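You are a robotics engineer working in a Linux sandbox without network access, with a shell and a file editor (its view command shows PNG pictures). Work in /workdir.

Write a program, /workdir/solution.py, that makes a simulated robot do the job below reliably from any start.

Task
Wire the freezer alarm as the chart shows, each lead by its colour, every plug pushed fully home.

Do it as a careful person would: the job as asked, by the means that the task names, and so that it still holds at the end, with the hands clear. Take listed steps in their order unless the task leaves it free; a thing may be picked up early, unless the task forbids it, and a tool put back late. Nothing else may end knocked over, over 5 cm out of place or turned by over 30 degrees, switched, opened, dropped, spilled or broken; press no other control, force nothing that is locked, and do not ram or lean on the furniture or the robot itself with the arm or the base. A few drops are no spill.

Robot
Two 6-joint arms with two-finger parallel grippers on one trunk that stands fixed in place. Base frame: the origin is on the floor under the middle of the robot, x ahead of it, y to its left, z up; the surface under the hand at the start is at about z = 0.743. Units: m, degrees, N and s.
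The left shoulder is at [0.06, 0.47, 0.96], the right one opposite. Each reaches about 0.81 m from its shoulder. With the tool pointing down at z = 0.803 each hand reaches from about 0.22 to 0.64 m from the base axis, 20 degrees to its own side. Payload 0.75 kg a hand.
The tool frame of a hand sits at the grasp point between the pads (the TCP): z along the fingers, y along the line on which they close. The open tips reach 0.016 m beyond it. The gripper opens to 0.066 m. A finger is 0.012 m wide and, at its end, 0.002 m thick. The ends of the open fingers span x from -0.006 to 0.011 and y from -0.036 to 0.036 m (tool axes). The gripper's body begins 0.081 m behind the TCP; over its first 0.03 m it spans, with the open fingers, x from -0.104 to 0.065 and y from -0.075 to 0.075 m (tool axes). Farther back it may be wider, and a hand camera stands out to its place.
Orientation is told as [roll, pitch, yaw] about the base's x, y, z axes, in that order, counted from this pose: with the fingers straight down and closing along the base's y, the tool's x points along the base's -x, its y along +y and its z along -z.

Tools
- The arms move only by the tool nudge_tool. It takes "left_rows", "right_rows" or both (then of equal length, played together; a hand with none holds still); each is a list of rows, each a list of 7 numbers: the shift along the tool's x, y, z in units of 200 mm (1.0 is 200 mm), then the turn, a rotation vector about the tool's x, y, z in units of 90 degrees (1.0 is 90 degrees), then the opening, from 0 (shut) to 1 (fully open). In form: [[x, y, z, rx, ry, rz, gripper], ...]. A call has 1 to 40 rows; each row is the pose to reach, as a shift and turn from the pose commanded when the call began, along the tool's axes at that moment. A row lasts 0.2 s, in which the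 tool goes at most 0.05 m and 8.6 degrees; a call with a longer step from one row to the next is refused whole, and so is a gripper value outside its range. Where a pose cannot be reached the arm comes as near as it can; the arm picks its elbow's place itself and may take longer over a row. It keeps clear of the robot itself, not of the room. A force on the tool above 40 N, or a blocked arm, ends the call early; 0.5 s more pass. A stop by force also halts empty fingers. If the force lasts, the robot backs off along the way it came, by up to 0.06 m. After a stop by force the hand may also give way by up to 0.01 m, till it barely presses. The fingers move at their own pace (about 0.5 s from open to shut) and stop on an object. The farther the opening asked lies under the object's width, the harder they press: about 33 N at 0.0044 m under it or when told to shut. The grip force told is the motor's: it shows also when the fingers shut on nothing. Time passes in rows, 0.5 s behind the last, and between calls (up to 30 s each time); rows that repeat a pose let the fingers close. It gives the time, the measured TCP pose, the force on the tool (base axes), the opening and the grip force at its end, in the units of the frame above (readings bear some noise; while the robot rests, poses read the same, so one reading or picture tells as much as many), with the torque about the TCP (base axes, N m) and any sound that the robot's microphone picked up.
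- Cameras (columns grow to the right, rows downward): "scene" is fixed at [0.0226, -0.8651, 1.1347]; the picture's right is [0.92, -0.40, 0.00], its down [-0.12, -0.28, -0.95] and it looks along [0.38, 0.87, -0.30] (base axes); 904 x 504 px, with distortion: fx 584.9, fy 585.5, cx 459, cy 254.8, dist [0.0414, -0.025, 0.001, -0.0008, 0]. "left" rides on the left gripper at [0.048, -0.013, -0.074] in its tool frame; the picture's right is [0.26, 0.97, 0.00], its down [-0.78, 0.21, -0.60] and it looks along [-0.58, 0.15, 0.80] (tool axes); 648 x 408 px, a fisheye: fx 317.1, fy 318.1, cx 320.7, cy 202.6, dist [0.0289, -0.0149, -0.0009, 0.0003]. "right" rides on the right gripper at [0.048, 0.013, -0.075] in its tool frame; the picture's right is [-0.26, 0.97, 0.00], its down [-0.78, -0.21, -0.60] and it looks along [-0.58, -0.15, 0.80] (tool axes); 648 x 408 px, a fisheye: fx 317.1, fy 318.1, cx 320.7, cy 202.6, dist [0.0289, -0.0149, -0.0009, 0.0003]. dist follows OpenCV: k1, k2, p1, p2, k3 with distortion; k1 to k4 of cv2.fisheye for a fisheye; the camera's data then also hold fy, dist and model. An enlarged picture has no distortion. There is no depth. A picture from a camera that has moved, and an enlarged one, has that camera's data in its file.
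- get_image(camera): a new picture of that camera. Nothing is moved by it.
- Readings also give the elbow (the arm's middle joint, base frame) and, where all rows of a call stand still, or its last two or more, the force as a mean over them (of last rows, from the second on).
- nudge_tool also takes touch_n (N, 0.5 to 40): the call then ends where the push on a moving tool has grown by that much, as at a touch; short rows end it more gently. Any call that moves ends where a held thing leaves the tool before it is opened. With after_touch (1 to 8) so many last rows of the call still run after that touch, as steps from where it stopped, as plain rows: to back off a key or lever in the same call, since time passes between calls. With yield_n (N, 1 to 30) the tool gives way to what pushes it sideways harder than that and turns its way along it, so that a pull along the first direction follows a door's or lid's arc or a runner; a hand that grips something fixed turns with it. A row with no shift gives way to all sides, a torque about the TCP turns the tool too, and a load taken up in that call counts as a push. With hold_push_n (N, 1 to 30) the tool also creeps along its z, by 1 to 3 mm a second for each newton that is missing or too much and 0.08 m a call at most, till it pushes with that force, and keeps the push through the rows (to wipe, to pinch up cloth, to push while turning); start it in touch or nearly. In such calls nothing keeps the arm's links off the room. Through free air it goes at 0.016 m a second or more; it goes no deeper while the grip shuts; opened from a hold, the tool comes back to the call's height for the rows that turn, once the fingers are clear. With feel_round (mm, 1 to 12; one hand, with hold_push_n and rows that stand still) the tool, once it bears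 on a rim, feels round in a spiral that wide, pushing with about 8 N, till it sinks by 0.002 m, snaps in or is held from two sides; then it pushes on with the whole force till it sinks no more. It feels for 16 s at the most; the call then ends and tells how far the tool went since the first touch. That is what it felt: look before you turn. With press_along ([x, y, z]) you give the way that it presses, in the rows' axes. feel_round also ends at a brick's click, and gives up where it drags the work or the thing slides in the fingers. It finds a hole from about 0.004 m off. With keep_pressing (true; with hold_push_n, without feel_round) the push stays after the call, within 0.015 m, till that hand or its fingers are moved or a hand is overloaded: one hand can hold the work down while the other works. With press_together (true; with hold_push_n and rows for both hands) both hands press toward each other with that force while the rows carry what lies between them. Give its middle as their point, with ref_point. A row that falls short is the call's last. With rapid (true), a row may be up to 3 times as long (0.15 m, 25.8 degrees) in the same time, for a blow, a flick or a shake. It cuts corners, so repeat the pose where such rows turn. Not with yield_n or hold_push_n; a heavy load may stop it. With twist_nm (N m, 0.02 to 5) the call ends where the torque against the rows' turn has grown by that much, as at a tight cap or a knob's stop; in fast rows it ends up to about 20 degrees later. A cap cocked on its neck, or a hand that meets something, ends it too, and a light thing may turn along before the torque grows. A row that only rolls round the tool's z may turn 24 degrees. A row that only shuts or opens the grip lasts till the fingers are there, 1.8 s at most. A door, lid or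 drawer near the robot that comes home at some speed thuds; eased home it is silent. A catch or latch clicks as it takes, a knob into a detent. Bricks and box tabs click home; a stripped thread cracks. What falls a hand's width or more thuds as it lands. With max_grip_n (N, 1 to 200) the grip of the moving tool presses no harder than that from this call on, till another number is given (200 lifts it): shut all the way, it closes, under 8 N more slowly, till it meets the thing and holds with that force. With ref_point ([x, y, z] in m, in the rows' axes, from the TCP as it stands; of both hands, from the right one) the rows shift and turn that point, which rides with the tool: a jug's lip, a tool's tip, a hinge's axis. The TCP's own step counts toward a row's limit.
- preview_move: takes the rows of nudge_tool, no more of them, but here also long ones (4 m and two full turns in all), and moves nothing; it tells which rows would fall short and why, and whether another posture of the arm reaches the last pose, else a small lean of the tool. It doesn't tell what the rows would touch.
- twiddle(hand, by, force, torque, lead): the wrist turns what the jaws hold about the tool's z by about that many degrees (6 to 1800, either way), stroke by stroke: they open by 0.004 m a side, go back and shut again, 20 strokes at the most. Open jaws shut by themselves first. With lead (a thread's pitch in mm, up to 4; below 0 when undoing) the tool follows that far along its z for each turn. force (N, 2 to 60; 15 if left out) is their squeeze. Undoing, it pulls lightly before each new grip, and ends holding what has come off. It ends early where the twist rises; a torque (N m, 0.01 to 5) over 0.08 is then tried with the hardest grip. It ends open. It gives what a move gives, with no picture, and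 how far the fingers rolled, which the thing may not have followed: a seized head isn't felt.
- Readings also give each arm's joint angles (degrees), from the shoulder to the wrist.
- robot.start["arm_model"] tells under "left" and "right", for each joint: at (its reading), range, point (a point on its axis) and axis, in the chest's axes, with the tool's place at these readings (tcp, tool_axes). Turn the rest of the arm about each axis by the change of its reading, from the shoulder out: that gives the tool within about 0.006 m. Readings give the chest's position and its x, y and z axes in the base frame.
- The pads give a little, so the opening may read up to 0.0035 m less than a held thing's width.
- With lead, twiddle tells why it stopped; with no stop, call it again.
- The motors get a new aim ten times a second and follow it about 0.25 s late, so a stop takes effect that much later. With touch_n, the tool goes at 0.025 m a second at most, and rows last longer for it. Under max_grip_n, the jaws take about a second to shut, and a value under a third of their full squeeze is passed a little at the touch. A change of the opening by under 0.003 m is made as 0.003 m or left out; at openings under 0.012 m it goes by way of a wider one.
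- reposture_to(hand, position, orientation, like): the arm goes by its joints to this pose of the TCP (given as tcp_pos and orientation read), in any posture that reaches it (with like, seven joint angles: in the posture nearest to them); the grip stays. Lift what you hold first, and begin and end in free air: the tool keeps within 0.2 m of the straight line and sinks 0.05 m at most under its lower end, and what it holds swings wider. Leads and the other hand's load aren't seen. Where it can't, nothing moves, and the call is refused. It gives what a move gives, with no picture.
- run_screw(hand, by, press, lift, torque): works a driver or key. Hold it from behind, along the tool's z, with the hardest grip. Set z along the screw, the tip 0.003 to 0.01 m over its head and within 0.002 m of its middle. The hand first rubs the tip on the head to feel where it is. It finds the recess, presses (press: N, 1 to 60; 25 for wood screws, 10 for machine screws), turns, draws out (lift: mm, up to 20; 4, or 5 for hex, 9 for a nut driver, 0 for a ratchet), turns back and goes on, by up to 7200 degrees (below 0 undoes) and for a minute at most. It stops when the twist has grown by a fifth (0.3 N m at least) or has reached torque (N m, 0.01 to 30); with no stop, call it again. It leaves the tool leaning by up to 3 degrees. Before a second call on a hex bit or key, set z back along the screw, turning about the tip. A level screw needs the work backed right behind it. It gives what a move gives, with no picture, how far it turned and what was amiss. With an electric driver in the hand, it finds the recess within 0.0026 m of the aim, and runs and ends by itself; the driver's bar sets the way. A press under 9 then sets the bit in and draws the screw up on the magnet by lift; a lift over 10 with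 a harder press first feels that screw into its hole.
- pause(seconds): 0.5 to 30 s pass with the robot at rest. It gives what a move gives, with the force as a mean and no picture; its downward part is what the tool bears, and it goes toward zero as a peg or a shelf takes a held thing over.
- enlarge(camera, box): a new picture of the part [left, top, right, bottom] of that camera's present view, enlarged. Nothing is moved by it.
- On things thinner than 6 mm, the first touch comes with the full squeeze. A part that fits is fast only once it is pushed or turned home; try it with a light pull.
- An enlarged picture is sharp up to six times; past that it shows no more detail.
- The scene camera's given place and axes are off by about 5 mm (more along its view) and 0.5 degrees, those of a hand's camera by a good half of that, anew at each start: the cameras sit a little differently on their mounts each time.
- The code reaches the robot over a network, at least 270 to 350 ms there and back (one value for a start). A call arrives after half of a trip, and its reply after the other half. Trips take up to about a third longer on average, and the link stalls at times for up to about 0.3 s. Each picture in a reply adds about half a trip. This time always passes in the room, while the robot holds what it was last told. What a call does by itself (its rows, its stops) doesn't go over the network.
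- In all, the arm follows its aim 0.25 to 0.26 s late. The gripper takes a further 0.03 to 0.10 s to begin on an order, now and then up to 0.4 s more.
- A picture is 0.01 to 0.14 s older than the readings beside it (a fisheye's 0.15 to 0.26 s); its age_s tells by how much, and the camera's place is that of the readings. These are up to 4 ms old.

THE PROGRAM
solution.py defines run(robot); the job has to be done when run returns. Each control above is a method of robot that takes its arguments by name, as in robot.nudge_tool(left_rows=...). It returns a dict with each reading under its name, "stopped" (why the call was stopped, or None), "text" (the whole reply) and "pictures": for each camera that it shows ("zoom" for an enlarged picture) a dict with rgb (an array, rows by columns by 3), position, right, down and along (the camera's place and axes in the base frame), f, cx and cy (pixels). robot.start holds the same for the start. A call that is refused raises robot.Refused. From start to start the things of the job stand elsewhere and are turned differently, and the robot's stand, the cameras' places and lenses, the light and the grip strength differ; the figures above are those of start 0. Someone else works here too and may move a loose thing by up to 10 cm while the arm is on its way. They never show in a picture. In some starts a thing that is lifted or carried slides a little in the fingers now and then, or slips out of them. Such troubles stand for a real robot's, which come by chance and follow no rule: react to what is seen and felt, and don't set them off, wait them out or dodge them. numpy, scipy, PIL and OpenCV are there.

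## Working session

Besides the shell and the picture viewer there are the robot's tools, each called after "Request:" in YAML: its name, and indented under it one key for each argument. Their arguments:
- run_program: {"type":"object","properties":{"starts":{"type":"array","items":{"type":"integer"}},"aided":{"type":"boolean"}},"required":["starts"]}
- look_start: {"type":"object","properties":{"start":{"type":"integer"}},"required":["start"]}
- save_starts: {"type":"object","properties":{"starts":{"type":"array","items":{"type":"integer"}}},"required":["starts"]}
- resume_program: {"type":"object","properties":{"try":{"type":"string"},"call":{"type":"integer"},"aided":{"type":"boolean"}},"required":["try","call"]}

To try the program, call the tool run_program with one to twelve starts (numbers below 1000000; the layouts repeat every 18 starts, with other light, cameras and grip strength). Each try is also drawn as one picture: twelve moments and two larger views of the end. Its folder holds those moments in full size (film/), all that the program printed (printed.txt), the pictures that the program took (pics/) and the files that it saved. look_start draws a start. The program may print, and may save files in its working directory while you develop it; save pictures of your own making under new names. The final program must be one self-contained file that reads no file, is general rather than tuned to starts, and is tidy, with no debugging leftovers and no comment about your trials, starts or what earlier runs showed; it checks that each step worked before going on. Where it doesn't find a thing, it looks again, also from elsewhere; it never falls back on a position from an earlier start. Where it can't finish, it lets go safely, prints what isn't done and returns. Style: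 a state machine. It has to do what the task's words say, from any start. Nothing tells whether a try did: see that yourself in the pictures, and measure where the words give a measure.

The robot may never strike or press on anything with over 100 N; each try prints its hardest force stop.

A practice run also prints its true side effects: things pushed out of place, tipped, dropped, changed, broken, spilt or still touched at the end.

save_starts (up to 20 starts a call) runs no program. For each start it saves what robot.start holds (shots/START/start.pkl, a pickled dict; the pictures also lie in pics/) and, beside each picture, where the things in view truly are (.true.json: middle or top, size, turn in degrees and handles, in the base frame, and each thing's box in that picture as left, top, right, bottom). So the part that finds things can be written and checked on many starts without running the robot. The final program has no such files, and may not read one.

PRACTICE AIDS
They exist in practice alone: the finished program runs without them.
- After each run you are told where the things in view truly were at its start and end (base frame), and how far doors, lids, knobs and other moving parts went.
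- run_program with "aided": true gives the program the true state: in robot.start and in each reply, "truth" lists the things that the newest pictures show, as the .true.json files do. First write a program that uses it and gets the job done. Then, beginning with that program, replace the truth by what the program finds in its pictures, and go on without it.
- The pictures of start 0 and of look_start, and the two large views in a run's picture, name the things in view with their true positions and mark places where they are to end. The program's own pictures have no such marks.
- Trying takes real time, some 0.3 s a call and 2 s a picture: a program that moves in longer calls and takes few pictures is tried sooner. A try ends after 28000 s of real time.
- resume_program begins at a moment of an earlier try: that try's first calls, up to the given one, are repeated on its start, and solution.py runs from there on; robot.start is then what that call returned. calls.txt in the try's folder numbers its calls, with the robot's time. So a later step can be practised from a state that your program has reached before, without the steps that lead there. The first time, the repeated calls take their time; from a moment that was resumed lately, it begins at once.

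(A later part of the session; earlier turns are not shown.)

```bash
cd /workdir/src && cat s3_vision.py
```

```text
# ---------------------------------------------------------------------------------------------
# Pictures
# ---------------------------------------------------------------------------------------------

class Picture:
    """A picture with its lens, its camera's pose and a mask of the part that nothing hides."""

    def __init__(self, data, gains=1.0):
        self.rgb = np.float32(data["rgb"] * np.asarray(gains))
        self.size = np.array(self.rgb.shape[1::-1])
        self.focal = np.array([data["f"], data.get("fy", data["f"])])
        self.centre = np.array([data["cx"], data["cy"]])
        self.model, self.distortion = data.get("model"), data.get("dist")
        left, _, right = np.linalg.svd(np.column_stack([data["right"], data["down"], data["along"]]))
        self.pose = frame(left @ right, 1000 * np.array(data["position"]))
        self.free = np.ones(self.rgb.shape[:2], np.float32)

    def project(self, points):
        """Pixels of points that are given in the camera's frame."""
        across, ahead, k = points[..., :2], points[..., 2:], self.distortion
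        if self.model == "fisheye":
            radius = np.linalg.norm(across, axis=-1, keepdims=True) + 1e-9
            angle = np.minimum(np.arctan2(radius, ahead), 1.7)
            flat = across / radius * angle * np.polyval([*k[::-1], 1], angle ** 2)
        else:
            flat = np.clip(across / np.maximum(ahead, 0.1), -2, 2)
            if k is not None:
                square = (flat ** 2).sum(-1, keepdims=True)
                flat = flat * np.polyval([k[1], k[0], 1], np.minimum(square, 1.5))
        return flat * self.focal + self.centre

    def pixels(self, points):
        return self.project(apply(invert(self.pose), points))

    def hide(self, points):
        self.blank(self.free, apply(invert(self.pose), points))

    def blank(self, mask, points):
        """Clears the part of a mask that a convex solid in the camera's frame covers."""
        hull = cv2.convexHull(np.int32(np.round(self.project(points))))
        cv2.fillConvexPoly(mask, hull, 0)
        cv2.polylines(mask, [hull], True, 0, 4)


def sample(image, pixels):
    """The image's values at any array of pixels; zero outside it."""
    flat = np.float32(pixels).reshape(-1, 2)
    padded = np.pad(flat, ((0, 1024 - len(flat) % 1024), (0, 0))).reshape(-1, 1024, 2)
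    values = cv2.remap(image, padded, None, cv2.INTER_LINEAR).reshape(-1, *image.shape[2:])
    return values[:len(flat)].reshape(*pixels.shape[:-1], *image.shape[2:])


def white_balance(picture):
    """The channel gains that make the picture's table and walls grey."""
    _, saturation, value = cv2.split(cv2.cvtColor(picture.rgb, cv2.COLOR_RGB2HSV))
    pale = (saturation < 0.35) & (value > 60) & (value < 245)
    grey = np.median(picture.rgb[pale], axis=0) if pale.any() else np.ones(3)
    return grey.mean() / grey


def colour_masks(rgb, names):
    hue, saturation, value = cv2.split(cv2.cvtColor(rgb, cv2.COLOR_RGB2HSV))
    masks = {}
    for name in names:
        low, high, least = COLOURS[name]
        masks[name] = np.float32(((hue - low) % 360 < high - low) & (saturation > least)
                                 & (saturation * value > 22))
    return masks


def guess_board(pictures):
    """A rough pose of the board in the base frame, from the colours of its parts."""
    patches = {
        "blue": np.vstack([fill((5, -411, 37), (80, -349, 37), 25),
                           fill((0, -411, -25), (0, -349, 10), 25)]),
        "red": np.vstack([fill((4, -312, 43), (66, -248, 43), 25),
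                          fill((0, -312, -25), (0, -248, 10), 25)]),
        "orange": fill((26, 352, 48), (42, 368, 60), 16),
        "wood": np.vstack([fill((-7, -430, -34), (-7, 415, -34), 40),
                           grid((10, 45, 80), (-430, 150, 295, 412), (-30,))]),
    }
    places = grid(np.arange(340, 660, 10), np.arange(-300, 301, 10), (TABLE_HEIGHT - TABLE_Z,))
    yaws = np.arange(-26, 27, 2)
    scores = np.zeros((len(yaws), len(places)))
    for picture in pictures:
        for name, mask in colour_masks(picture.rgb, patches).items():
            mask = cv2.GaussianBlur(mask, (0, 0), 2.5)
            for row, yaw in enumerate(yaws):
                points = places[:, None] + apply(turn("z", yaw), patches[name])
                scores[row] += sample(mask, picture.pixels(points)).mean(1)
    row, column = np.unravel_index(scores.argmax(), scores.shape)
    note("board guess", places[column], yaws[row], scores.max())  # DEV
    if scores.max() < 1.2:
        raise Setback("the board is not in sight")
    return shift(*places[column]) @ turn("z", yaws[row])


# ---------------------------------------------------------------------------------------------
# Fitting outlines to pictures
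# ---------------------------------------------------------------------------------------------

@dataclass
class Fit:
    """A pose in the camera's frame, with the share of its outline that the picture bears out."""
    pose: np.ndarray
    support: float
    weights: np.ndarray
    origin: np.ndarray = None


class Outline:
    """The edges of a known thing in a picture. A subclass gives the edges at a pose and an image,
    contrast, that rises along their normals."""

    def __init__(self, picture, contrast):
        self.picture = picture
        self.contrast = cv2.GaussianBlur(contrast, (0, 0), 0.8)

    def edges(self, pose):
        """Points in the thing's frame, their pixels and their normals in the picture."""
        raise NotImplementedError

    def flatten(self, pose, points, tangents, rising):
        pixels, ahead, aside = (self.picture.project(apply(pose, points + 0.1 * step))
                                for step in (0, tangents, rising))
        normals = unit(ahead - pixels)[:, ::-1] * (1, -1)
        return points, pixels, normals * np.sign((normals * (aside - pixels)).sum(1))[:, None]

    def slopes(self, lines, reach):
        values = sample(self.contrast, lines)
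        return values[:, 2:] - values[:, :-2]

    def search(self, poses, reach, blur):
        """The best of these poses, shifted across the view by up to reach pixels."""
        scale = min(1.0, 1.2 / blur)
        smooth = cv2.resize(cv2.GaussianBlur(self.contrast, (0, 0), blur), None, fx=scale, fy=scale)
        field = np.dstack([cv2.Sobel(smooth, cv2.CV_32F, *order) for order in ((1, 0), (0, 1))])
        field *= cv2.resize(self.picture.free, None, fx=scale, fy=scale)[..., None]
        strength = np.linalg.norm(field, axis=2, keepdims=True)
        field /= strength + 0.3 * np.percentile(strength, 99) + 1e-6
        pad, best = int(reach * scale) + 1, (-np.inf, poses[0])
        for pose in poses:
            _, pixels, normals = self.edges(pose)
            if len(pixels) < 20:
                continue
            cells = np.int32(np.round((pixels + 0.5) * scale - 0.5))
            corner, span = cells.min(0), np.ptp(cells, axis=0) + 1
            template = np.zeros((span[1], span[0], 2), np.float32)
            np.add.at(template, tuple((cells - corner).T[::-1]), normals)
            window = cv2.warpAffine(field, np.float32(np.c_[np.eye(2), pad - corner]),
                                    tuple(int(side) for side in span + 2 * pad))
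            _, score, _, place = cv2.minMaxLoc(cv2.matchTemplate(window, template, cv2.TM_CCORR))
            if score / len(pixels) > best[0]:
                offset = (np.array(place) - pad) / scale / self.picture.focal * pose[2, 3]
                best = score / len(pixels), shift(*offset) @ pose
        return best[1]

    def locate(self, pose, reach):
        """The edges in view, each moved to the strongest step within reach pixels, if any."""
        points, pixels, normals = self.edges(pose)
        seen = sample(self.picture.free, pixels) > 0.99
        if seen.sum() < 30:
            raise Setback("too little of the thing is in view")
        points, pixels, normals = points[seen], pixels[seen], normals[seen]
        along = np.arange(-reach - 1, reach + 1.01, 0.5)
        slopes = self.slopes(pixels[:, None] + normals[:, None] * along[:, None], reach)
        rows, peaks = np.arange(len(points)), slopes[:, 1:-1].argmax(1) + 1
        before, peak, after = (slopes[rows, peaks + step] for step in (-1, 0, 1))
        found = (peak >= np.maximum(before, after)) & (peak > 0.25 * np.percentile(peak, 85))
        offsets = along[peaks + 1] + 0.25 * (before - after) / (before - 2 * peak + after - 1e-9)
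        targets = pixels + normals * offsets[:, None]
        return points[found], targets[found], normals[found], len(points)

    def refine(self, pose, expected, trust, reaches):
        """Moves the outline onto the picture's edges; trust weighs in the expected pose."""
        for reach in reaches:
            points, targets, normals, count = self.locate(pose, reach)

            def misfit(trial):
                gaps = ((self.picture.project(apply(trial, points)) - targets) * normals).sum(1)
                return np.r_[gaps, trust @ to_vector(invert(expected) @ trial)]

            for _ in range(4):
                gaps = misfit(pose)
                slopes = np.column_stack([misfit(pose @ from_vector(step)) - gaps
                                          for step in 0.001 * np.eye(6)]) / 0.001
                weights = np.ones(len(gaps))
                spread = reach / 4
                weights[:len(points)] = 40 / count / (spread ** 2 + gaps[:len(points)] ** 2)
                information = slopes.T @ (slopes * weights[:, None]) + 1e-4 * np.eye(6)
                pose = pose @ from_vector(-np.linalg.solve(information, slopes.T @ (weights * gaps)))
        doubt = np.linalg.inv(information) + np.diag([0.4, 0.4, 0.4, 0.15, 0.15, 0.15]) ** 2
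        support = (abs(gaps[:len(points)]) < reach / 2).sum() / count
        draw(self, pose, targets)  # DEV
        return Fit(pose, support, np.linalg.inv(np.linalg.cholesky(doubt)))


def within(millimetres, degrees):
    """The weights that keep a pose about this near to the expected one."""
    return np.diag(1 / np.r_[np.broadcast_to(millimetres, 3), np.broadcast_to(degrees, 3)])


class LabelOutline(Outline):
    """The labels and sockets within a span to either side of an origin on the boxes' fronts."""

    def __init__(self, picture, origin, span):
        super().__init__(picture, picture.rgb.mean(2))
        chosen = abs(FACE_POINTS[:, 1] - origin[1, 3]) < span
        self.points, self.rising = FACE_POINTS[chosen] - origin[:3, 3], FACE_NORMALS[chosen]

    def edges(self, pose):
        return self.flatten(pose, self.points, np.cross(self.rising, (1, 0, 0)), self.rising)


class FingerOutline(Outline):
    """The ends of both fingers against a lighter ground."""

    def __init__(self, picture, opening):
        super().__init__(picture, np.sqrt(picture.rgb.max(2)))
        parts = []
        for side in (-1, 1):
            corners = np.array(FINGER_END) * (1, side, 1) + (0, side * opening / 2, 0)
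            points, tangents = trace(corners, 0.3, closed=False)
            parts.append(np.hstack([points, tangents, unit(points - corners.mean(0))]))
        self.shape = np.hsplit(np.vstack(parts), 3)

    def edges(self, pose):
        return self.flatten(pose, *self.shape)


class PlugOutline(Outline):
    """The silhouette of a plug's body and sleeve."""

    SOLIDS = [revolve(part) for part in (PLUG_BODY, PLUG_SLEEVE, PLUG_PIN, PLUG_CORD)]

    def __init__(self, picture, colour):
        self.rgb = cv2.GaussianBlur(picture.rgb, (0, 0), 0.7)
        hue, saturation, value = cv2.split(cv2.cvtColor(self.rgb, cv2.COLOR_RGB2HSV))
        low, high, _ = COLOURS[colour]
        astray = abs((hue - (low + high) / 2 + 180) % 360 - 180) / (high - low)
        tint = np.clip(2.2 - 3 * astray, 0, 1) * saturation * value / (value + 30)
        super().__init__(picture, np.float32(tint))

    def edges(self, pose):
        parts = []
        for solid in self.SOLIDS[:2]:
            flat = np.float32(self.picture.project(apply(pose, solid)))
            points, tangents = trace(solid[cv2.convexHull(flat, returnPoints=False)[:, 0]], 0.25)
            edge = self.flatten(pose, points, tangents, unit(solid.mean(0) - points))
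            bare = np.ones_like(self.picture.free)
            for other in self.SOLIDS:
                if other is not solid:
                    self.picture.blank(bare, apply(pose, other))
            parts.append([part[sample(bare, edge[1]) > 0.99] for part in edge])
        return [np.vstack(part) for part in zip(*parts)]

    def slopes(self, lines, reach):
        if reach > 4:
            return super().slopes(lines, reach)
        values = np.sqrt(sample(self.rgb, lines))
        return np.linalg.norm(values[:, 2:] - values[:, :-2], axis=2)


def fit_fingers(picture, mount, opening):
    """The camera's true pose in the tool frame."""
    picture.free[:] = 1
    outline, expected = FingerOutline(picture, opening), invert(mount)
    trials = [shift(*expected[:3, 3] * change) @ expected for change in np.arange(-0.15, 0.16, 0.015)]
    pose = outline.search(trials, 0.12 * picture.focal[0], 2.0)
    fit = outline.refine(pose, expected, within(5, 0.3), (8, 4, 2, 2))
    note("fingers", fit.support, to_vector(invert(fit.pose) @ expected))  # DEV
    if fit.support < 0.7:
        raise Setback("the fingertips do not stand out")
    return invert(fit.pose)


def fit_labels(picture, y, doubt, trust=None):
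    """Where the labels near y are, if the picture's pose is good to within doubt millimetres."""
    origin = shift(0, y, 15)
    expected = invert(picture.pose) @ origin
    distance = np.linalg.norm(expected[:3, 3])
    scale = picture.focal[0] / distance
    steps = int(doubt / distance * 20)
    trials = [shift(*expected[:3, 3] * (1 + 0.035 * farther)) @ turn("z", 2 * rolled)
              @ frame(expected[:3, :3], 0)
              for farther, rolled in itertools.product(range(-steps, steps + 1), repeat=2)]
    outline = LabelOutline(picture, origin, 65)
    pose = outline.search(trials, doubt * scale, max(1.0, 0.5 * scale))
    if trust is None:
        trust = within(doubt, doubt / 12)
    fit = outline.refine(pose, expected, trust, (max(3.0, scale), 3, 2.5))
    for span in (125, 200):
        fit = LabelOutline(picture, origin, span).refine(fit.pose, expected, trust, (3, 2.5, 2.5))
    note("labels", y, "support", fit.support, "moved", to_vector(invert(expected) @ fit.pose))  # DEV
    if fit.support < 0.55:
        raise Setback("the labels are not where they were expected")
    fit.origin = origin
    return fit


def fit_plug(picture, colour, guess, doubt, trust, yaws=(0,), pitches=(0,)):
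    """The pose of a plug that is within doubt millimetres of a guess, and turned from it by about
    one of these yaws and pitches."""
    expected = invert(picture.pose) @ guess
    distance = np.linalg.norm(expected[:3, 3])
    scale = picture.focal[0] / distance
    steps = int(doubt / distance * 15)
    trials = [shift(*expected[:3, 3] * 0.06 * farther) @ expected @ shift(PLUG_MIDDLE)
              @ turn("z", yaw) @ turn("y", pitch) @ shift(-PLUG_MIDDLE)
              for farther, yaw, pitch in itertools.product(range(-steps, steps + 1), yaws, pitches)]
    outline = PlugOutline(picture, colour)
    pose = outline.search(trials, doubt * scale, max(1.0, 0.6 * scale))
    fit = outline.refine(pose, expected, trust, (max(5.0, 2 * scale), 5, 3, 2.5))
    core = apply(fit.pose, fill((-26, -4, 0), (-2, 4, 0), 2))
    filled = sample(colour_masks(picture.rgb, [colour])[colour], picture.project(core)).mean()
    note("plug", colour, "support", fit.support, "filled", filled, "moved", to_vector(invert(expected) @ fit.pose))  # DEV
    if fit.support < 0.5 or filled < 0.45:
        raise Setback(f"the {colour} plug is not where it was expected")
    return picture.pose @ fit.pose


# ---------------------------------------------------------------------------------------------
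# Loose plugs and cords on the table
# ---------------------------------------------------------------------------------------------

@dataclass
class Plug:
    """A plug, with the points of other leads that lie near it, in its own frame."""
    colour: str
    pose: np.ndarray
    score: float
    clutter: np.ndarray

    @property
    def middle(self):
        return apply(self.pose, (PLUG_MIDDLE, 0, 0))


class TableView:
    """A picture's colours laid out on the table, one cell to a millimetre."""

    CORNER = np.array(WORK_AREA[0])
    SHAPE = tuple(np.ptp(WORK_AREA, axis=0))
    CELLS = grid(*map(np.arange, *WORK_AREA), (PLUG_Z,)).reshape(*SHAPE, 3).swapaxes(0, 1)
    LOOKALIKES = {"red": ("bell",), "orange": ("board", "dome"), "yellow": ("board", "dome")}
    # Patches round a plug's middle, and how much its colour there speaks for or against it.
    TEMPLATE = ((fill((-12.5, -5), (12.5, 5), 2.5), 1.0),
                (fill((-28, -1.5), (-16, 1.5), 3), 0.3),
                (grid(np.arange(-22, 15, 4), (-13, -10, 10, 13)), -0.8),
                (fill((17, -5), (26, 5), 2.5), -0.7))

    def __init__(self, picture):
        self.eye = picture.pose[:3, 3]
        pixels = picture.pixels(self.CELLS)
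        self.masks = colour_masks(sample(picture.rgb, pixels), LEAD_COLOURS)
        for colour, mask in self.masks.items():
            free = picture.free.copy()
            for name in self.LOOKALIKES.get(colour, ()):
                low, high = np.array(BOXES[name]) + ((-2,), (2,))
                for y in np.arange(low[1], high[1], 20):
                    block = grid((low[0], high[0]), (y, y + 20), (low[2], high[2]))
                    picture.blank(free, apply(invert(picture.pose), block))
            mask *= sample(free, pixels) > 0.99
            mask *= cv2.dilate(cv2.erode(mask, np.ones((25, 25))), np.ones((41, 41))) == 0
        self.any = sum(self.masks.values())
        self.shown = sample(picture.rgb * picture.free[..., None], pixels)  # DEV

    def cords(self, but):
        """Points on all leads but one."""
        rows, columns = np.nonzero((self.any - self.masks[but])[::2, ::2])
        return self.CELLS[2 * rows, 2 * columns]

    def plugs(self, colour):
        own = self.masks[colour]
        blobs = cv2.blur(own, (11, 11)) - cv2.blur(own, (45, 45))
        cords = self.cords(colour)
        for _ in range(6):
            _, height, _, cell = cv2.minMaxLoc(blobs)
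            if height < 0.45:
                return
            cv2.circle(blobs, cell, 18, 0, -1)
            score, pose = self.match(own, cell)
            if score > 0.85:
                near = apply(invert(pose), cords)
                remote = np.linalg.norm(pose[:2, 3] - self.eye[:2]) / 2000
                yield Plug(colour, pose, score - remote, near[np.linalg.norm(near, axis=1) < 70])

    def match(self, own, cell):
        """The best score and pose of a plug near a cell; other leads may lie across it."""
        perhaps = (own + self.any) / 2
        places = grid(np.arange(-12, 13, 1.5), np.arange(-12, 13, 1.5)) + cell
        best = (-np.inf, None)
        for yaw in range(-180, 180, 8):
            spin = turn("z", yaw)
            scores = sum(weight * sample(perhaps if weight > 0 else own,
                                         places[:, None] + patch @ spin[:2, :2].T).mean(1)
                         for patch, weight in self.TEMPLATE)
            if scores.max() > best[0]:
                middle = places[scores.argmax()] + self.CORNER
                best = scores.max(), shift(*middle, PLUG_Z) @ spin @ shift(-PLUG_MIDDLE)
        return best


# ---------------------------------------------------------------------------------------------
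# The chart
# ---------------------------------------------------------------------------------------------

def straight_strokes(mask, rightward):
    """The left and right ends of the longest straight strokes in a mask."""
    strokes = []
    for contour in cv2.findContours(np.uint8(mask), cv2.RETR_EXTERNAL, cv2.CHAIN_APPROX_NONE)[0]:
        middle, sides, angle = cv2.minAreaRect(contour)
        if max(sides) > max(15, 4 * min(sides)) and cv2.contourArea(contour) > 0.45 * np.prod(sides):
            along = turn("z", angle + 90 * (sides[1] > sides[0]))[:2, 0]
            strokes.append(middle + np.outer((-0.5, 0.5), along * np.sign(along @ rightward))
                           * max(sides))
    return sorted(strokes, key=lambda ends: -np.linalg.norm(ends[1] - ends[0]))[:4]


def find_bars(picture):
    """The colours of the chart's bars from the top down, and the pixels of their ends."""
    middle = np.mean(BOXES["chart"], axis=0)
    rightward, downward = picture.pixels(middle - ((0, 9, 0), (4, 0, 9))) - picture.pixels(middle)
    masks = colour_masks(picture.rgb, LEAD_COLOURS)
    ladder = np.c_[grid(range(len(masks)), (0, 1)), np.ones(2 * len(masks))]
    best = (0.12, None, None)
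    for bars in itertools.product(*(straight_strokes(mask, rightward) for mask in masks.values())):
        order = np.linalg.solve(np.c_[rightward, downward], np.mean(bars, axis=1).T)[1].argsort()
        ends = np.array(bars)[order].reshape(-1, 2)
        axes = np.linalg.lstsq(ladder, ends, rcond=None)[0]
        uneven = np.std(ladder @ axes - ends) / np.sqrt(abs(np.linalg.det(axes[:2])) + 1e-6)
        if uneven < best[0]:
            best = uneven, [list(masks)[index] for index in order], ends
    note("bars", best[:2])  # DEV
    if best[1] is None:
        raise Setback("the chart's coloured bars are not all in sight")
    return best[1:]


def draw_text(text, height, stretch):
    outlines, length = set_text(text)
    canvas = np.full((180, int(length) + 100), 255, np.uint8)
    cv2.fillPoly(canvas, [np.int32(corners * (1, -1) + (50, 140)) for corners, _ in outlines], 0)
    small = cv2.resize(canvas, None, fx=stretch * height / 100, fy=height / 100,
                       interpolation=cv2.INTER_AREA)
    return cv2.GaussianBlur(np.float32(small), (0, 0), 0.8)


def read_wiring(picture):
    """The colour that the chart gives to each socket."""
    colours, ends = find_bars(picture)
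    pitch, left, right, width = 50, 130, 300, 500
    layout = grid((np.arange(len(colours)) + 1) * pitch, (left, right))[:, ::-1]
    sheet = cv2.warpPerspective(picture.rgb.max(2), cv2.findHomography(ends, layout)[0],
                                (width, pitch * (len(colours) + 1)))
    sheet = cv2.GaussianBlur(sheet, (0, 0), 0.6)
    save_image("chart", sheet)  # DEV
    wiring = {}
    for on_alarm, column in ((True, sheet[:, :left]), (False, sheet[:, right:])):
        sockets = [socket for socket in SOCKETS if socket.on_alarm == on_alarm]
        scores = np.zeros((len(sockets), len(colours)))
        for (index, socket), height, stretch in itertools.product(
                enumerate(sockets), np.geomspace(11, 28, 50), (0.95, 1.06)):
            text = draw_text(socket.name, height, stretch)
            if text.shape[1] < column.shape[1]:
                likeness = cv2.matchTemplate(column, text, cv2.TM_CCOEFF_NORMED).max(1)
                rows = np.round((np.arange(len(likeness)) + len(text) / 2) / pitch).astype(int) - 1
                np.maximum.at(scores[index], np.clip(rows, 0, len(colours) - 1), likeness)
        chosen = linear_sum_assignment(-scores)
        note("chart scores", scores[chosen], np.sort(scores, axis=1)[:, -2])  # DEV
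        if np.sort(scores[chosen])[1] < 0.55:
            raise Setback("the chart's words are not legible")
        wiring.update({sockets[index]: colours[row] for index, row in zip(*chosen)})
    return wiring
```

```bash
cd /workdir/src && cat s4_arm.py s5_planning.py
```

```text
# ---------------------------------------------------------------------------------------------
# The arms
# ---------------------------------------------------------------------------------------------

class Linkage:
    """An arm's nominal kinematics in the base frame; joint angles are in radians."""

    UPPER_ARM = np.array([59.55, 0.0, 300.0])
    FOREARM = 300.0
    HAND = 199.7
    LIMITS = np.radians([(-150, 150), (-90, 67), (28, 168), (-150, 150), (8, 120), (-168, 168)])

    def __init__(self, side):
        self.shoulder = np.array([60.0, 470.0 * side, 960.0])

    def chain(self, joints):
        """The tool's pose, and a point on and the direction of each joint's axis."""
        links = (shift(*self.shoulder), shift(), shift(*self.UPPER_ARM) @ turn("y", -90),
                 shift(self.FOREARM), shift(), shift())
        pose, points, axes = np.eye(4), [], []
        for link, axis, angle in zip(links, "zyyxyx", np.degrees(joints)):
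            pose = pose @ link @ turn(axis, angle)
            points.append(pose[:3, 3])
            axes.append(pose[:3, "xyz".index(axis)])
        return pose @ shift(self.HAND) @ turn("y", 90), np.array(points), np.array(axes)

    def pose(self, joints):
        return self.chain(joints)[0]

    def jacobian(self, joints, point=(0, 0, 0)):
        """How a point given in the tool frame shifts, and the tool turns, with each joint."""
        pose, points, axes = self.chain(joints)
        return np.vstack([np.cross(axes, apply(pose, point) - points).T, axes.T])

    def solve(self, pose):
        """The joint angles for a pose, with the arm stretched out where it is too far."""
        wrist = apply(pose, (0, 0, -self.HAND)) - self.shoulder
        upper = np.linalg.norm(self.UPPER_ARM)
        crook = np.arctan2(self.UPPER_ARM[0], self.UPPER_ARM[2])
        cosine = (wrist @ wrist - upper ** 2 - self.FOREARM ** 2) / (2 * upper * self.FOREARM)
        bend = np.arccos(np.clip(cosine, -1, 1))
        waist = np.arctan2(wrist[1], wrist[0])
        lean = (np.arctan2(np.hypot(*wrist[:2]), wrist[2]) - crook
                - np.arctan2(self.FOREARM * np.sin(bend), upper + self.FOREARM * np.cos(bend)))
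        forearm = turn("z", np.degrees(waist)) @ turn("y", np.degrees(lean + bend + crook) - 90)
        rest = forearm.T @ pose @ turn("y", -90)
        return np.array([waist, lean, bend + crook, np.arctan2(rest[1, 0], -rest[2, 0]),
                         np.arccos(np.clip(rest[0, 0], -1, 1)), np.arctan2(rest[0, 1], rest[0, 2])])

    def margins(self, joints):
        """How many degrees each joint is inside its working range."""
        return np.degrees(np.minimum(joints - self.LIMITS[:, 0], self.LIMITS[:, 1] - joints))


class Arm:
    """One arm with its hand and camera. Its poses are true ones in the board's frame, except
    for reading and command, which are in the base frame as the motors know them."""

    STIFFNESS = 1000.0 * np.array([82, 255, 270, 65, 250, 20])
    DEAD_BAND = np.radians([0.15, 0.7, 0.36, 0.22, 0.2, 0.25])
    RESTING_LAG = np.radians([0, -0.35, 0, 0, 0, 0])
    FINGER_SEAT = shift(2.5)
    # Spread of the unknowns: the board's pose, the hand's seat, joint offsets and joint sag.
    UNKNOWNS = np.r_[40, 40, 15, 0.1, 0.1, 5, 2, 2, 2, 0.4, 0.4, 0.4,
                     0.005, 0.025, 0.025, 0.05, 0.05, 0.05, np.full(6, 5e-5)]

    def __init__(self, robot, name):
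        self.robot, self.name = robot, name
        self.side = 1 if name == "left" else -1
        self.linkage = Linkage(self.side)
        self.read(robot.start)
        self.command = self.reading
        self.opening = self.width
        self.resting_lag = self.RESTING_LAG.copy()
        self.lens = Picture(robot.start["pictures"][name])
        self.gains = white_balance(self.lens)
        self.nominal_mount = invert(self.reading) @ self.lens.pose
        self.mount = invert(self.FINGER_SEAT) @ self.nominal_mount
        self.expect_board(np.eye(4))

    def expect_board(self, guess):
        self.board_guess = guess
        self.errors = np.zeros(len(self.UNKNOWNS))
        self.sightings = []
        self.trim = np.eye(4)

    def read(self, reply):
        rotation = Rotation.from_euler("xyz", reply[f"{self.name}_orientation"], degrees=True)
        position = 1000 * np.array(reply[f"{self.name}_tcp_pos"])
        self.reading = frame(rotation.as_matrix(), position) @ TOOL_DOWN
        self.joints = self.linkage.solve(self.reading)
        self.width = 1000 * reply[f"{self.name}_gripper_width"]
        self.force = np.linalg.norm(reply[f"{self.name}_contact_force"])
        self.heard = str(reply.get("heard", ""))

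    @property
    def lag(self):
        return self.linkage.solve(self.command) - self.joints

    @property
    def board(self):
        return self.board_guess @ from_vector(self.errors[:6])

    @property
    def pose(self):
        return self.trim @ self.true_pose(self.joints, self.errors)

    def joint_errors(self, joints, errors):
        return errors[12:18] - errors[18:] * self.linkage.jacobian(joints)[2]

    def true_pose(self, joints, errors):
        tool = self.linkage.pose(joints + self.joint_errors(joints, errors)) @ self.FINGER_SEAT
        return invert(self.board_guess @ from_vector(errors[:6])) @ tool @ from_vector(errors[6:12])

    def joints_for(self, pose):
        """The joint readings at which the tool truly has this pose."""
        seat = self.FINGER_SEAT @ from_vector(self.errors[6:12])
        true = self.linkage.solve(self.board @ invert(self.trim) @ pose @ invert(seat))
        return true - self.joint_errors(true - self.errors[12:18], self.errors)

    def reaches(self, pose):
        return self.linkage.margins(self.joints_for(pose)).min() > 0

    def calibrate(self, sighting):
        """Fits the board's pose and the arm's errors to all sightings of the labels."""
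        self.sightings.append((self.joints, sighting))

        def misfit(errors):
            parts = [errors / self.UNKNOWNS]
            for joints, seen in self.sightings:
                expected = invert(self.true_pose(joints, errors) @ self.mount) @ seen.origin
                parts.append(seen.weights @ to_vector(invert(seen.pose) @ expected))
            return np.concatenate(parts)

        self.errors = least_squares(misfit, self.errors, x_scale=self.UNKNOWNS, loss="soft_l1",
                                    f_scale=2.5, max_nfev=30).x
        note("calibration", self.name, self.board[:3, 3], heading(self.board), self.errors[6:12], np.degrees(self.errors[12:18]), "worst", abs(misfit(self.errors)[24:]).max())  # DEV

    def anchor(self, sighting):
        """Trims the arm's pose so that it agrees exactly with this sighting of the labels."""
        seen = sighting.origin @ invert(sighting.pose) @ invert(self.mount)
        self.trim = seen @ invert(self.true_pose(self.joints, self.errors))

    def drop_anchor(self):
        self.trim = np.eye(4)

    def look(self, box=None):
        """A new picture, enlarged to the box if one is given, with its camera's true pose."""
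        if box is None:
            data = self.robot.get_image(camera=self.name)["pictures"][self.name]
        else:
            data = self.robot.enlarge(camera=self.name, box=box)["pictures"]["zoom"]
        picture = Picture(data, self.gains)
        self.reading = picture.pose @ invert(self.nominal_mount)
        self.joints = self.linkage.solve(self.reading)
        picture.pose = self.pose @ self.mount
        for side in (-1, 1):
            picture.hide(apply(self.pose, finger_points(self.width, side)))
        keep(self, picture)  # DEV
        return picture

    def look_at(self, points, margin):
        """An enlarged picture of these points."""
        pixels = self.lens.project(apply(invert(self.pose @ self.mount), points))
        low = np.clip(pixels.min(0) - margin, 0, self.lens.size - 110)
        high = np.clip(pixels.max(0) + margin, low + 110, self.lens.size)
        return self.look([int(value) for value in (*low, *high)])

    def play(self, commands):
        """Sends commanded poses, one for each row."""
        for first in range(0, len(commands), 18):
            batch = commands[first:first + 18]
            steps = [to_vector(invert(self.command) @ pose) for pose in batch]
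            grip = min(1.0, self.opening / FULL_OPENING)
            rows = [np.r_[step[:3] / 200, step[3:] / 90, grip].tolist() for step in steps]
            reply = self.robot.nudge_tool(**{f"{self.name}_rows": rows})
            self.command = batch[-1]
            self.read(reply)
            note_reply(self, reply)  # DEV
            if reply["stopped"]:
                self.command = self.reading
                raise Setback(f"the {self.name} arm was stopped: {reply['stopped']}")

    def glide(self, joints, step):
        """The commanded poses that lead to these joint angles, the tool going straight."""
        start, goal = self.linkage.solve(self.command), self.linkage.pose(joints)
        way = goal[:3, 3] - self.command[:3, 3]
        count = int(max(np.linalg.norm(way) / step, np.degrees(abs(joints - start).max()) / 9)) + 1
        while True:
            poses = [self.command]
            for part in np.arange(1, count + 1) / count:
                between = start + part * (joints - start)
                for _ in range(3):
                    miss = self.command[:3, 3] + part * way - self.linkage.pose(between)[:3, 3]
                    lever = self.linkage.jacobian(between)[:3, :3]
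                    between[:3] += np.linalg.solve(lever.T @ lever + 900 * np.eye(3), lever.T @ miss)
                poses.append(self.linkage.pose(between))
            moves = np.array([to_vector(invert(a) @ b) for a, b in zip(poses, poses[1:])])
            excess = max(np.linalg.norm(moves[:, :3], axis=1).max() / 45,
                         np.linalg.norm(moves[:, 3:], axis=1).max() / 6.5)
            if excess <= 1:
                return poses[1:]
            count = int(count * excess) + 1

    def travel(self, pose, step=30.0):
        """Goes to a pose through free air, to within a few millimetres."""
        joints = self.joints_for(pose)
        if self.linkage.margins(joints).min() < -2.5:
            raise Setback(f"the {self.name} arm cannot reach its goal")
        friction = np.clip(joints - self.joints, -self.DEAD_BAND, self.DEAD_BAND)
        before = self.joints
        note_path(self, self.glide(joints, step))  # DEV
        self.play(self.glide(joints + self.resting_lag + friction, step))
        self.learn_lag(before)

    def steer(self, pose, point=(0, 0, TIP_Z)):
        """A short move that brings a point of the tool to its place in this pose, allowing for
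        the joints that stick until their command has crossed the dead band."""
        goal = self.linkage.pose(self.joints_for(pose))
        spin = to_vector(goal @ invert(self.reading))[3:]
        spin *= np.linalg.norm(spin) > 1.2
        error = self.board[:3, :3] @ (apply(pose, point) - apply(self.pose, point))
        lever = self.linkage.jacobian(self.joints, point)[:3]
        to_joints = np.linalg.inv(self.linkage.jacobian(self.joints))
        tension, move = self.lag - self.resting_lag, error.copy()
        for _ in range(300):
            pull = tension + to_joints @ np.r_[move, np.radians(spin)]
            miss = error - lever @ (pull - np.clip(pull, -self.DEAD_BAND, self.DEAD_BAND))
            if np.linalg.norm(miss) < 0.15:
                break
            move += 0.3 * miss
        before = self.joints
        self.slide(move, spin)
        self.learn_lag(before)

    def slide(self, move, spin=(0, 0, 0)):
        """Shifts and turns the command along the base's axes."""
        count = int(max(np.linalg.norm(move) / 4, np.linalg.norm(spin) / 3)) + 1
        position = self.command[:3, 3]
        self.play([shift(*position) @ from_vector(np.r_[move, spin] * part) @ shift(*-position)
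                   @ self.command for part in np.arange(1, count + 1) / count])

    def learn_lag(self, before):
        """Follows the middle of each joint's dead band after a move through free air."""
        moved, lag = self.joints - before, self.lag
        trust = np.clip((np.degrees(abs(moved)) - 0.08) / 0.3, 0, 0.6)
        self.resting_lag += trust * (lag - np.sign(moved) * self.DEAD_BAND - self.resting_lag)
        self.resting_lag = np.clip(self.resting_lag, lag - self.DEAD_BAND, lag + self.DEAD_BAND)

    def sliding_lag(self):
        """How far the joints trail their command while the tool slides along the board's x."""
        rates = np.linalg.solve(self.linkage.jacobian(self.joints), np.r_[self.board[:3, 0], 0, 0, 0])
        return self.resting_lag + np.clip(3 * rates, -self.DEAD_BAND, self.DEAD_BAND)

    def press(self, pose, lag, point, force):
        """Commands a pose plus the joints' give under a push along the board's x at this point."""
        joints = self.joints_for(pose)
        torques = self.linkage.jacobian(joints, point)[:3].T @ self.board[:3, 0] * force
        self.play(self.glide(joints + lag + torques / self.STIFFNESS, 8.0))

    def relax(self):
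        """Takes the load off the joints without moving the tool."""
        self.play(self.glide(self.joints + self.resting_lag, 15.0))

    def grip(self, opening):
        self.opening = opening
        self.play([self.command] * 3)


# ---------------------------------------------------------------------------------------------
# Planning
# ---------------------------------------------------------------------------------------------

GRASP_OPENING = 19.0
VIEW_OPENING = 36.0
HOVER = 60.0
TRANSIT_Z = 65.0
STAND_OFF = 22.0
HAND_POINTS = np.vstack([HAND_BODY, *(finger_points(GRASP_OPENING, side) for side in (-1, 1))])


@dataclass
class Job:
    """One arm takes one plug, either to its socket or first to a better spot on the table."""
    plug: Plug
    socket: Socket
    arm: Arm
    grip: np.ndarray
    cost: float
    spot: np.ndarray = None


def attitude(yaw=0.0, tilt=0.0, roll=0.0):
    """The tool facing along a heading, with its fingers tilted forward and rolled sideways."""
    return turn("z", yaw) @ turn("x", roll) @ turn("y", -tilt) @ TOOL_DOWN


def view_pose(arm, target, yaw, tilt, distance):
    """The pose from which the hand's camera sees a point clear of the fingers."""
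    sight = arm.mount[:3, 3] + distance * unit(np.array([-0.2, 0.1 * arm.side, 1.0]))
    return shift(*target) @ attitude(yaw, tilt) @ shift(*-sight)


def grip_pose(tilt, roll, along):
    """The tool's pose in a lying plug's frame, with the fingertips all but on the table."""
    pose = attitude(0, tilt, roll)
    corners = apply(pose, grid((-TIP_HALF_WIDTH, TIP_HALF_WIDTH), (-7, 7), (0,)))
    depth = (PLUG_RADIUS - 0.5 + corners[:, 2].min()) / -pose[2, 2]
    return shift(along) @ pose @ shift(z=depth - TIP_Z)


def clearance(arm, pose):
    """How far the hand is from the boxes, the chart and the robot's own platform."""
    def gap(points, box):
        return np.linalg.norm(points - np.clip(points, *box), axis=1).min()

    points = apply(pose, HAND_POINTS)
    return min(gap(apply(arm.board, points), PLATFORM) - 12,
               *(gap(points, box) for box in BOXES.values()))


def strain(arm, *poses):
    """How awkward these poses are for an arm; infinite if one of them cannot be taken."""
    joints = np.array([arm.joints_for(pose) for pose in poses])
    margin = arm.linkage.margins(joints).min()
    room = min(clearance(arm, pose) for pose in poses) if margin > 0 else 0
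    if room < 4:
        return np.inf
    return max(0, 15 - margin) + max(0, 10 - room) * 2 + max(0, np.degrees(abs(joints[:, 3]).max()) - 80) / 5


def insertion_roll(arm, socket, held):
    """The cost and angle of the best roll about the pin for pushing a held plug into a socket."""
    def cost(roll):
        home = socket.mouth @ turn("x", roll) @ invert(held)
        return abs(roll) / 3 + strain(arm, home, shift(-socket.depth - STAND_OFF) @ home,
                                      shift(-50, 0, TRANSIT_Z) @ home)

    return min((cost(roll), roll) for roll in range(-30, 31, 10))


def grips(arm, plug, tilts, rolls, places):
    """The cost and pose of each way to grip a plug that the arm can manage."""
    x, y = plug.clutter[:, 0], abs(plug.clutter[:, 1])
    for tilt, roll in itertools.product(tilts, rolls):
        crowding, along = min((((y < 12) & (x < along + 7) & (x > along - 7 - tilt / 5)).sum()
                               + abs(along - PLUG_MIDDLE), along) for along in places)
        grip = grip_pose(tilt, roll, along)
        cost = strain(arm, plug.pose @ grip, plug.pose @ grip @ shift(z=-HOVER))
        if cost < np.inf:
            yield cost + crowding + abs(roll) * (tilt + 10) / 60, grip


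def direct_job(arm, plug, socket):
    """The best way for an arm to take a plug straight to its socket, if there is one."""
    jobs = []
    for tilt in (30, 24, 18, 37):
        pushing, _ = insertion_roll(arm, socket, invert(grip_pose(tilt, 0, PLUG_MIDDLE)))
        if pushing < np.inf:
            rolls = [roll for roll in range(-24, 25, 8) if abs(roll) + tilt < 48]
            jobs += [Job(plug, socket, arm, grip, cost + pushing + abs(tilt - 30) / 2)
                     for cost, grip in grips(arm, plug, [tilt], rolls, (-11, -14, -17, -20))]
    return min(jobs, key=lambda job: job.cost, default=None)


def free_spots(plug, socket, cords, tether):
    """Places to lay a plug down, the best first; tether is where the lead's other end is fixed."""
    places = grid(np.arange(-270, -95, 20), np.arange(-500, 501, 25), (PLUG_Z,))
    goal = np.array([-120, socket.y, PLUG_Z])
    if tether is not None:
        span = max(np.linalg.norm(plug.middle - tether), np.linalg.norm(goal - tether) + 50)
        places = places[np.linalg.norm(places - tether, axis=1) < span]
    room = KDTree(cords).query(places)[0] if len(cords) else np.inf
    costs = (np.linalg.norm(places - plug.middle, axis=1) + 0.5 * np.linalg.norm(places - goal, axis=1)
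             + 12 * np.maximum(0, 32 - room))
    old = heading(plug.pose)
    spots = sorted((cost + 0.8 * abs(yaw - old), index, yaw) for index, cost in enumerate(costs)
                   for yaw in range(-90, 91, 30))
    for _, index, yaw in spots:
        yield shift(*places[index]) @ turn("z", yaw) @ shift(-PLUG_MIDDLE)


def moving_job(arms, plug, socket, cords, tether):
    """The best way to move a plug to a spot from where it can go straight to its socket."""
    usual = grip_pose(30, 0, PLUG_MIDDLE)
    taker = min(arms, key=lambda arm: insertion_roll(arm, socket, invert(usual))[0])
    ways = [min((Job(plug, socket, arm, grip, cost + 40) for cost, grip in grips(
        arm, plug, (-12, 0, 12, 24, 36), range(-30, 31, 10), (-6, -10, -14, -18, -22, -33))),
        key=lambda job: job.cost, default=None) for arm in arms]
    for job in sorted(filter(None, ways), key=lambda job: job.cost):
        level = invert(held_pose(invert(job.grip)))
        for spot in free_spots(plug, socket, cords, tether):
            if (taker.reaches(shift(15, -25 * taker.side) @ spot @ usual)
                    and strain(job.arm, spot @ level, shift(z=100) @ spot @ level) < 14
                    and strain(taker, spot @ usual, spot @ usual @ shift(z=-HOVER)) < 5):
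                job.spot = spot
                return job
    return None


def held_pose(pose):
    """A plug's pose in the tool frame, rolled about its pin to line up with the fingers."""
    up = unit(np.cross(pose[:3, 0], (0, 1, 0)))
    return frame(np.column_stack([pose[:3, 0], np.cross(up, pose[:3, 0]), up]), pose[:3, 3])


def upright(pose):
    """A plug's pose, rolled about its pin so that its y axis is level."""
    return (shift(*pose[:3, 3]) @ turn("z", heading(pose))
            @ turn("y", -np.degrees(np.arcsin(pose[2, 0]))))
```

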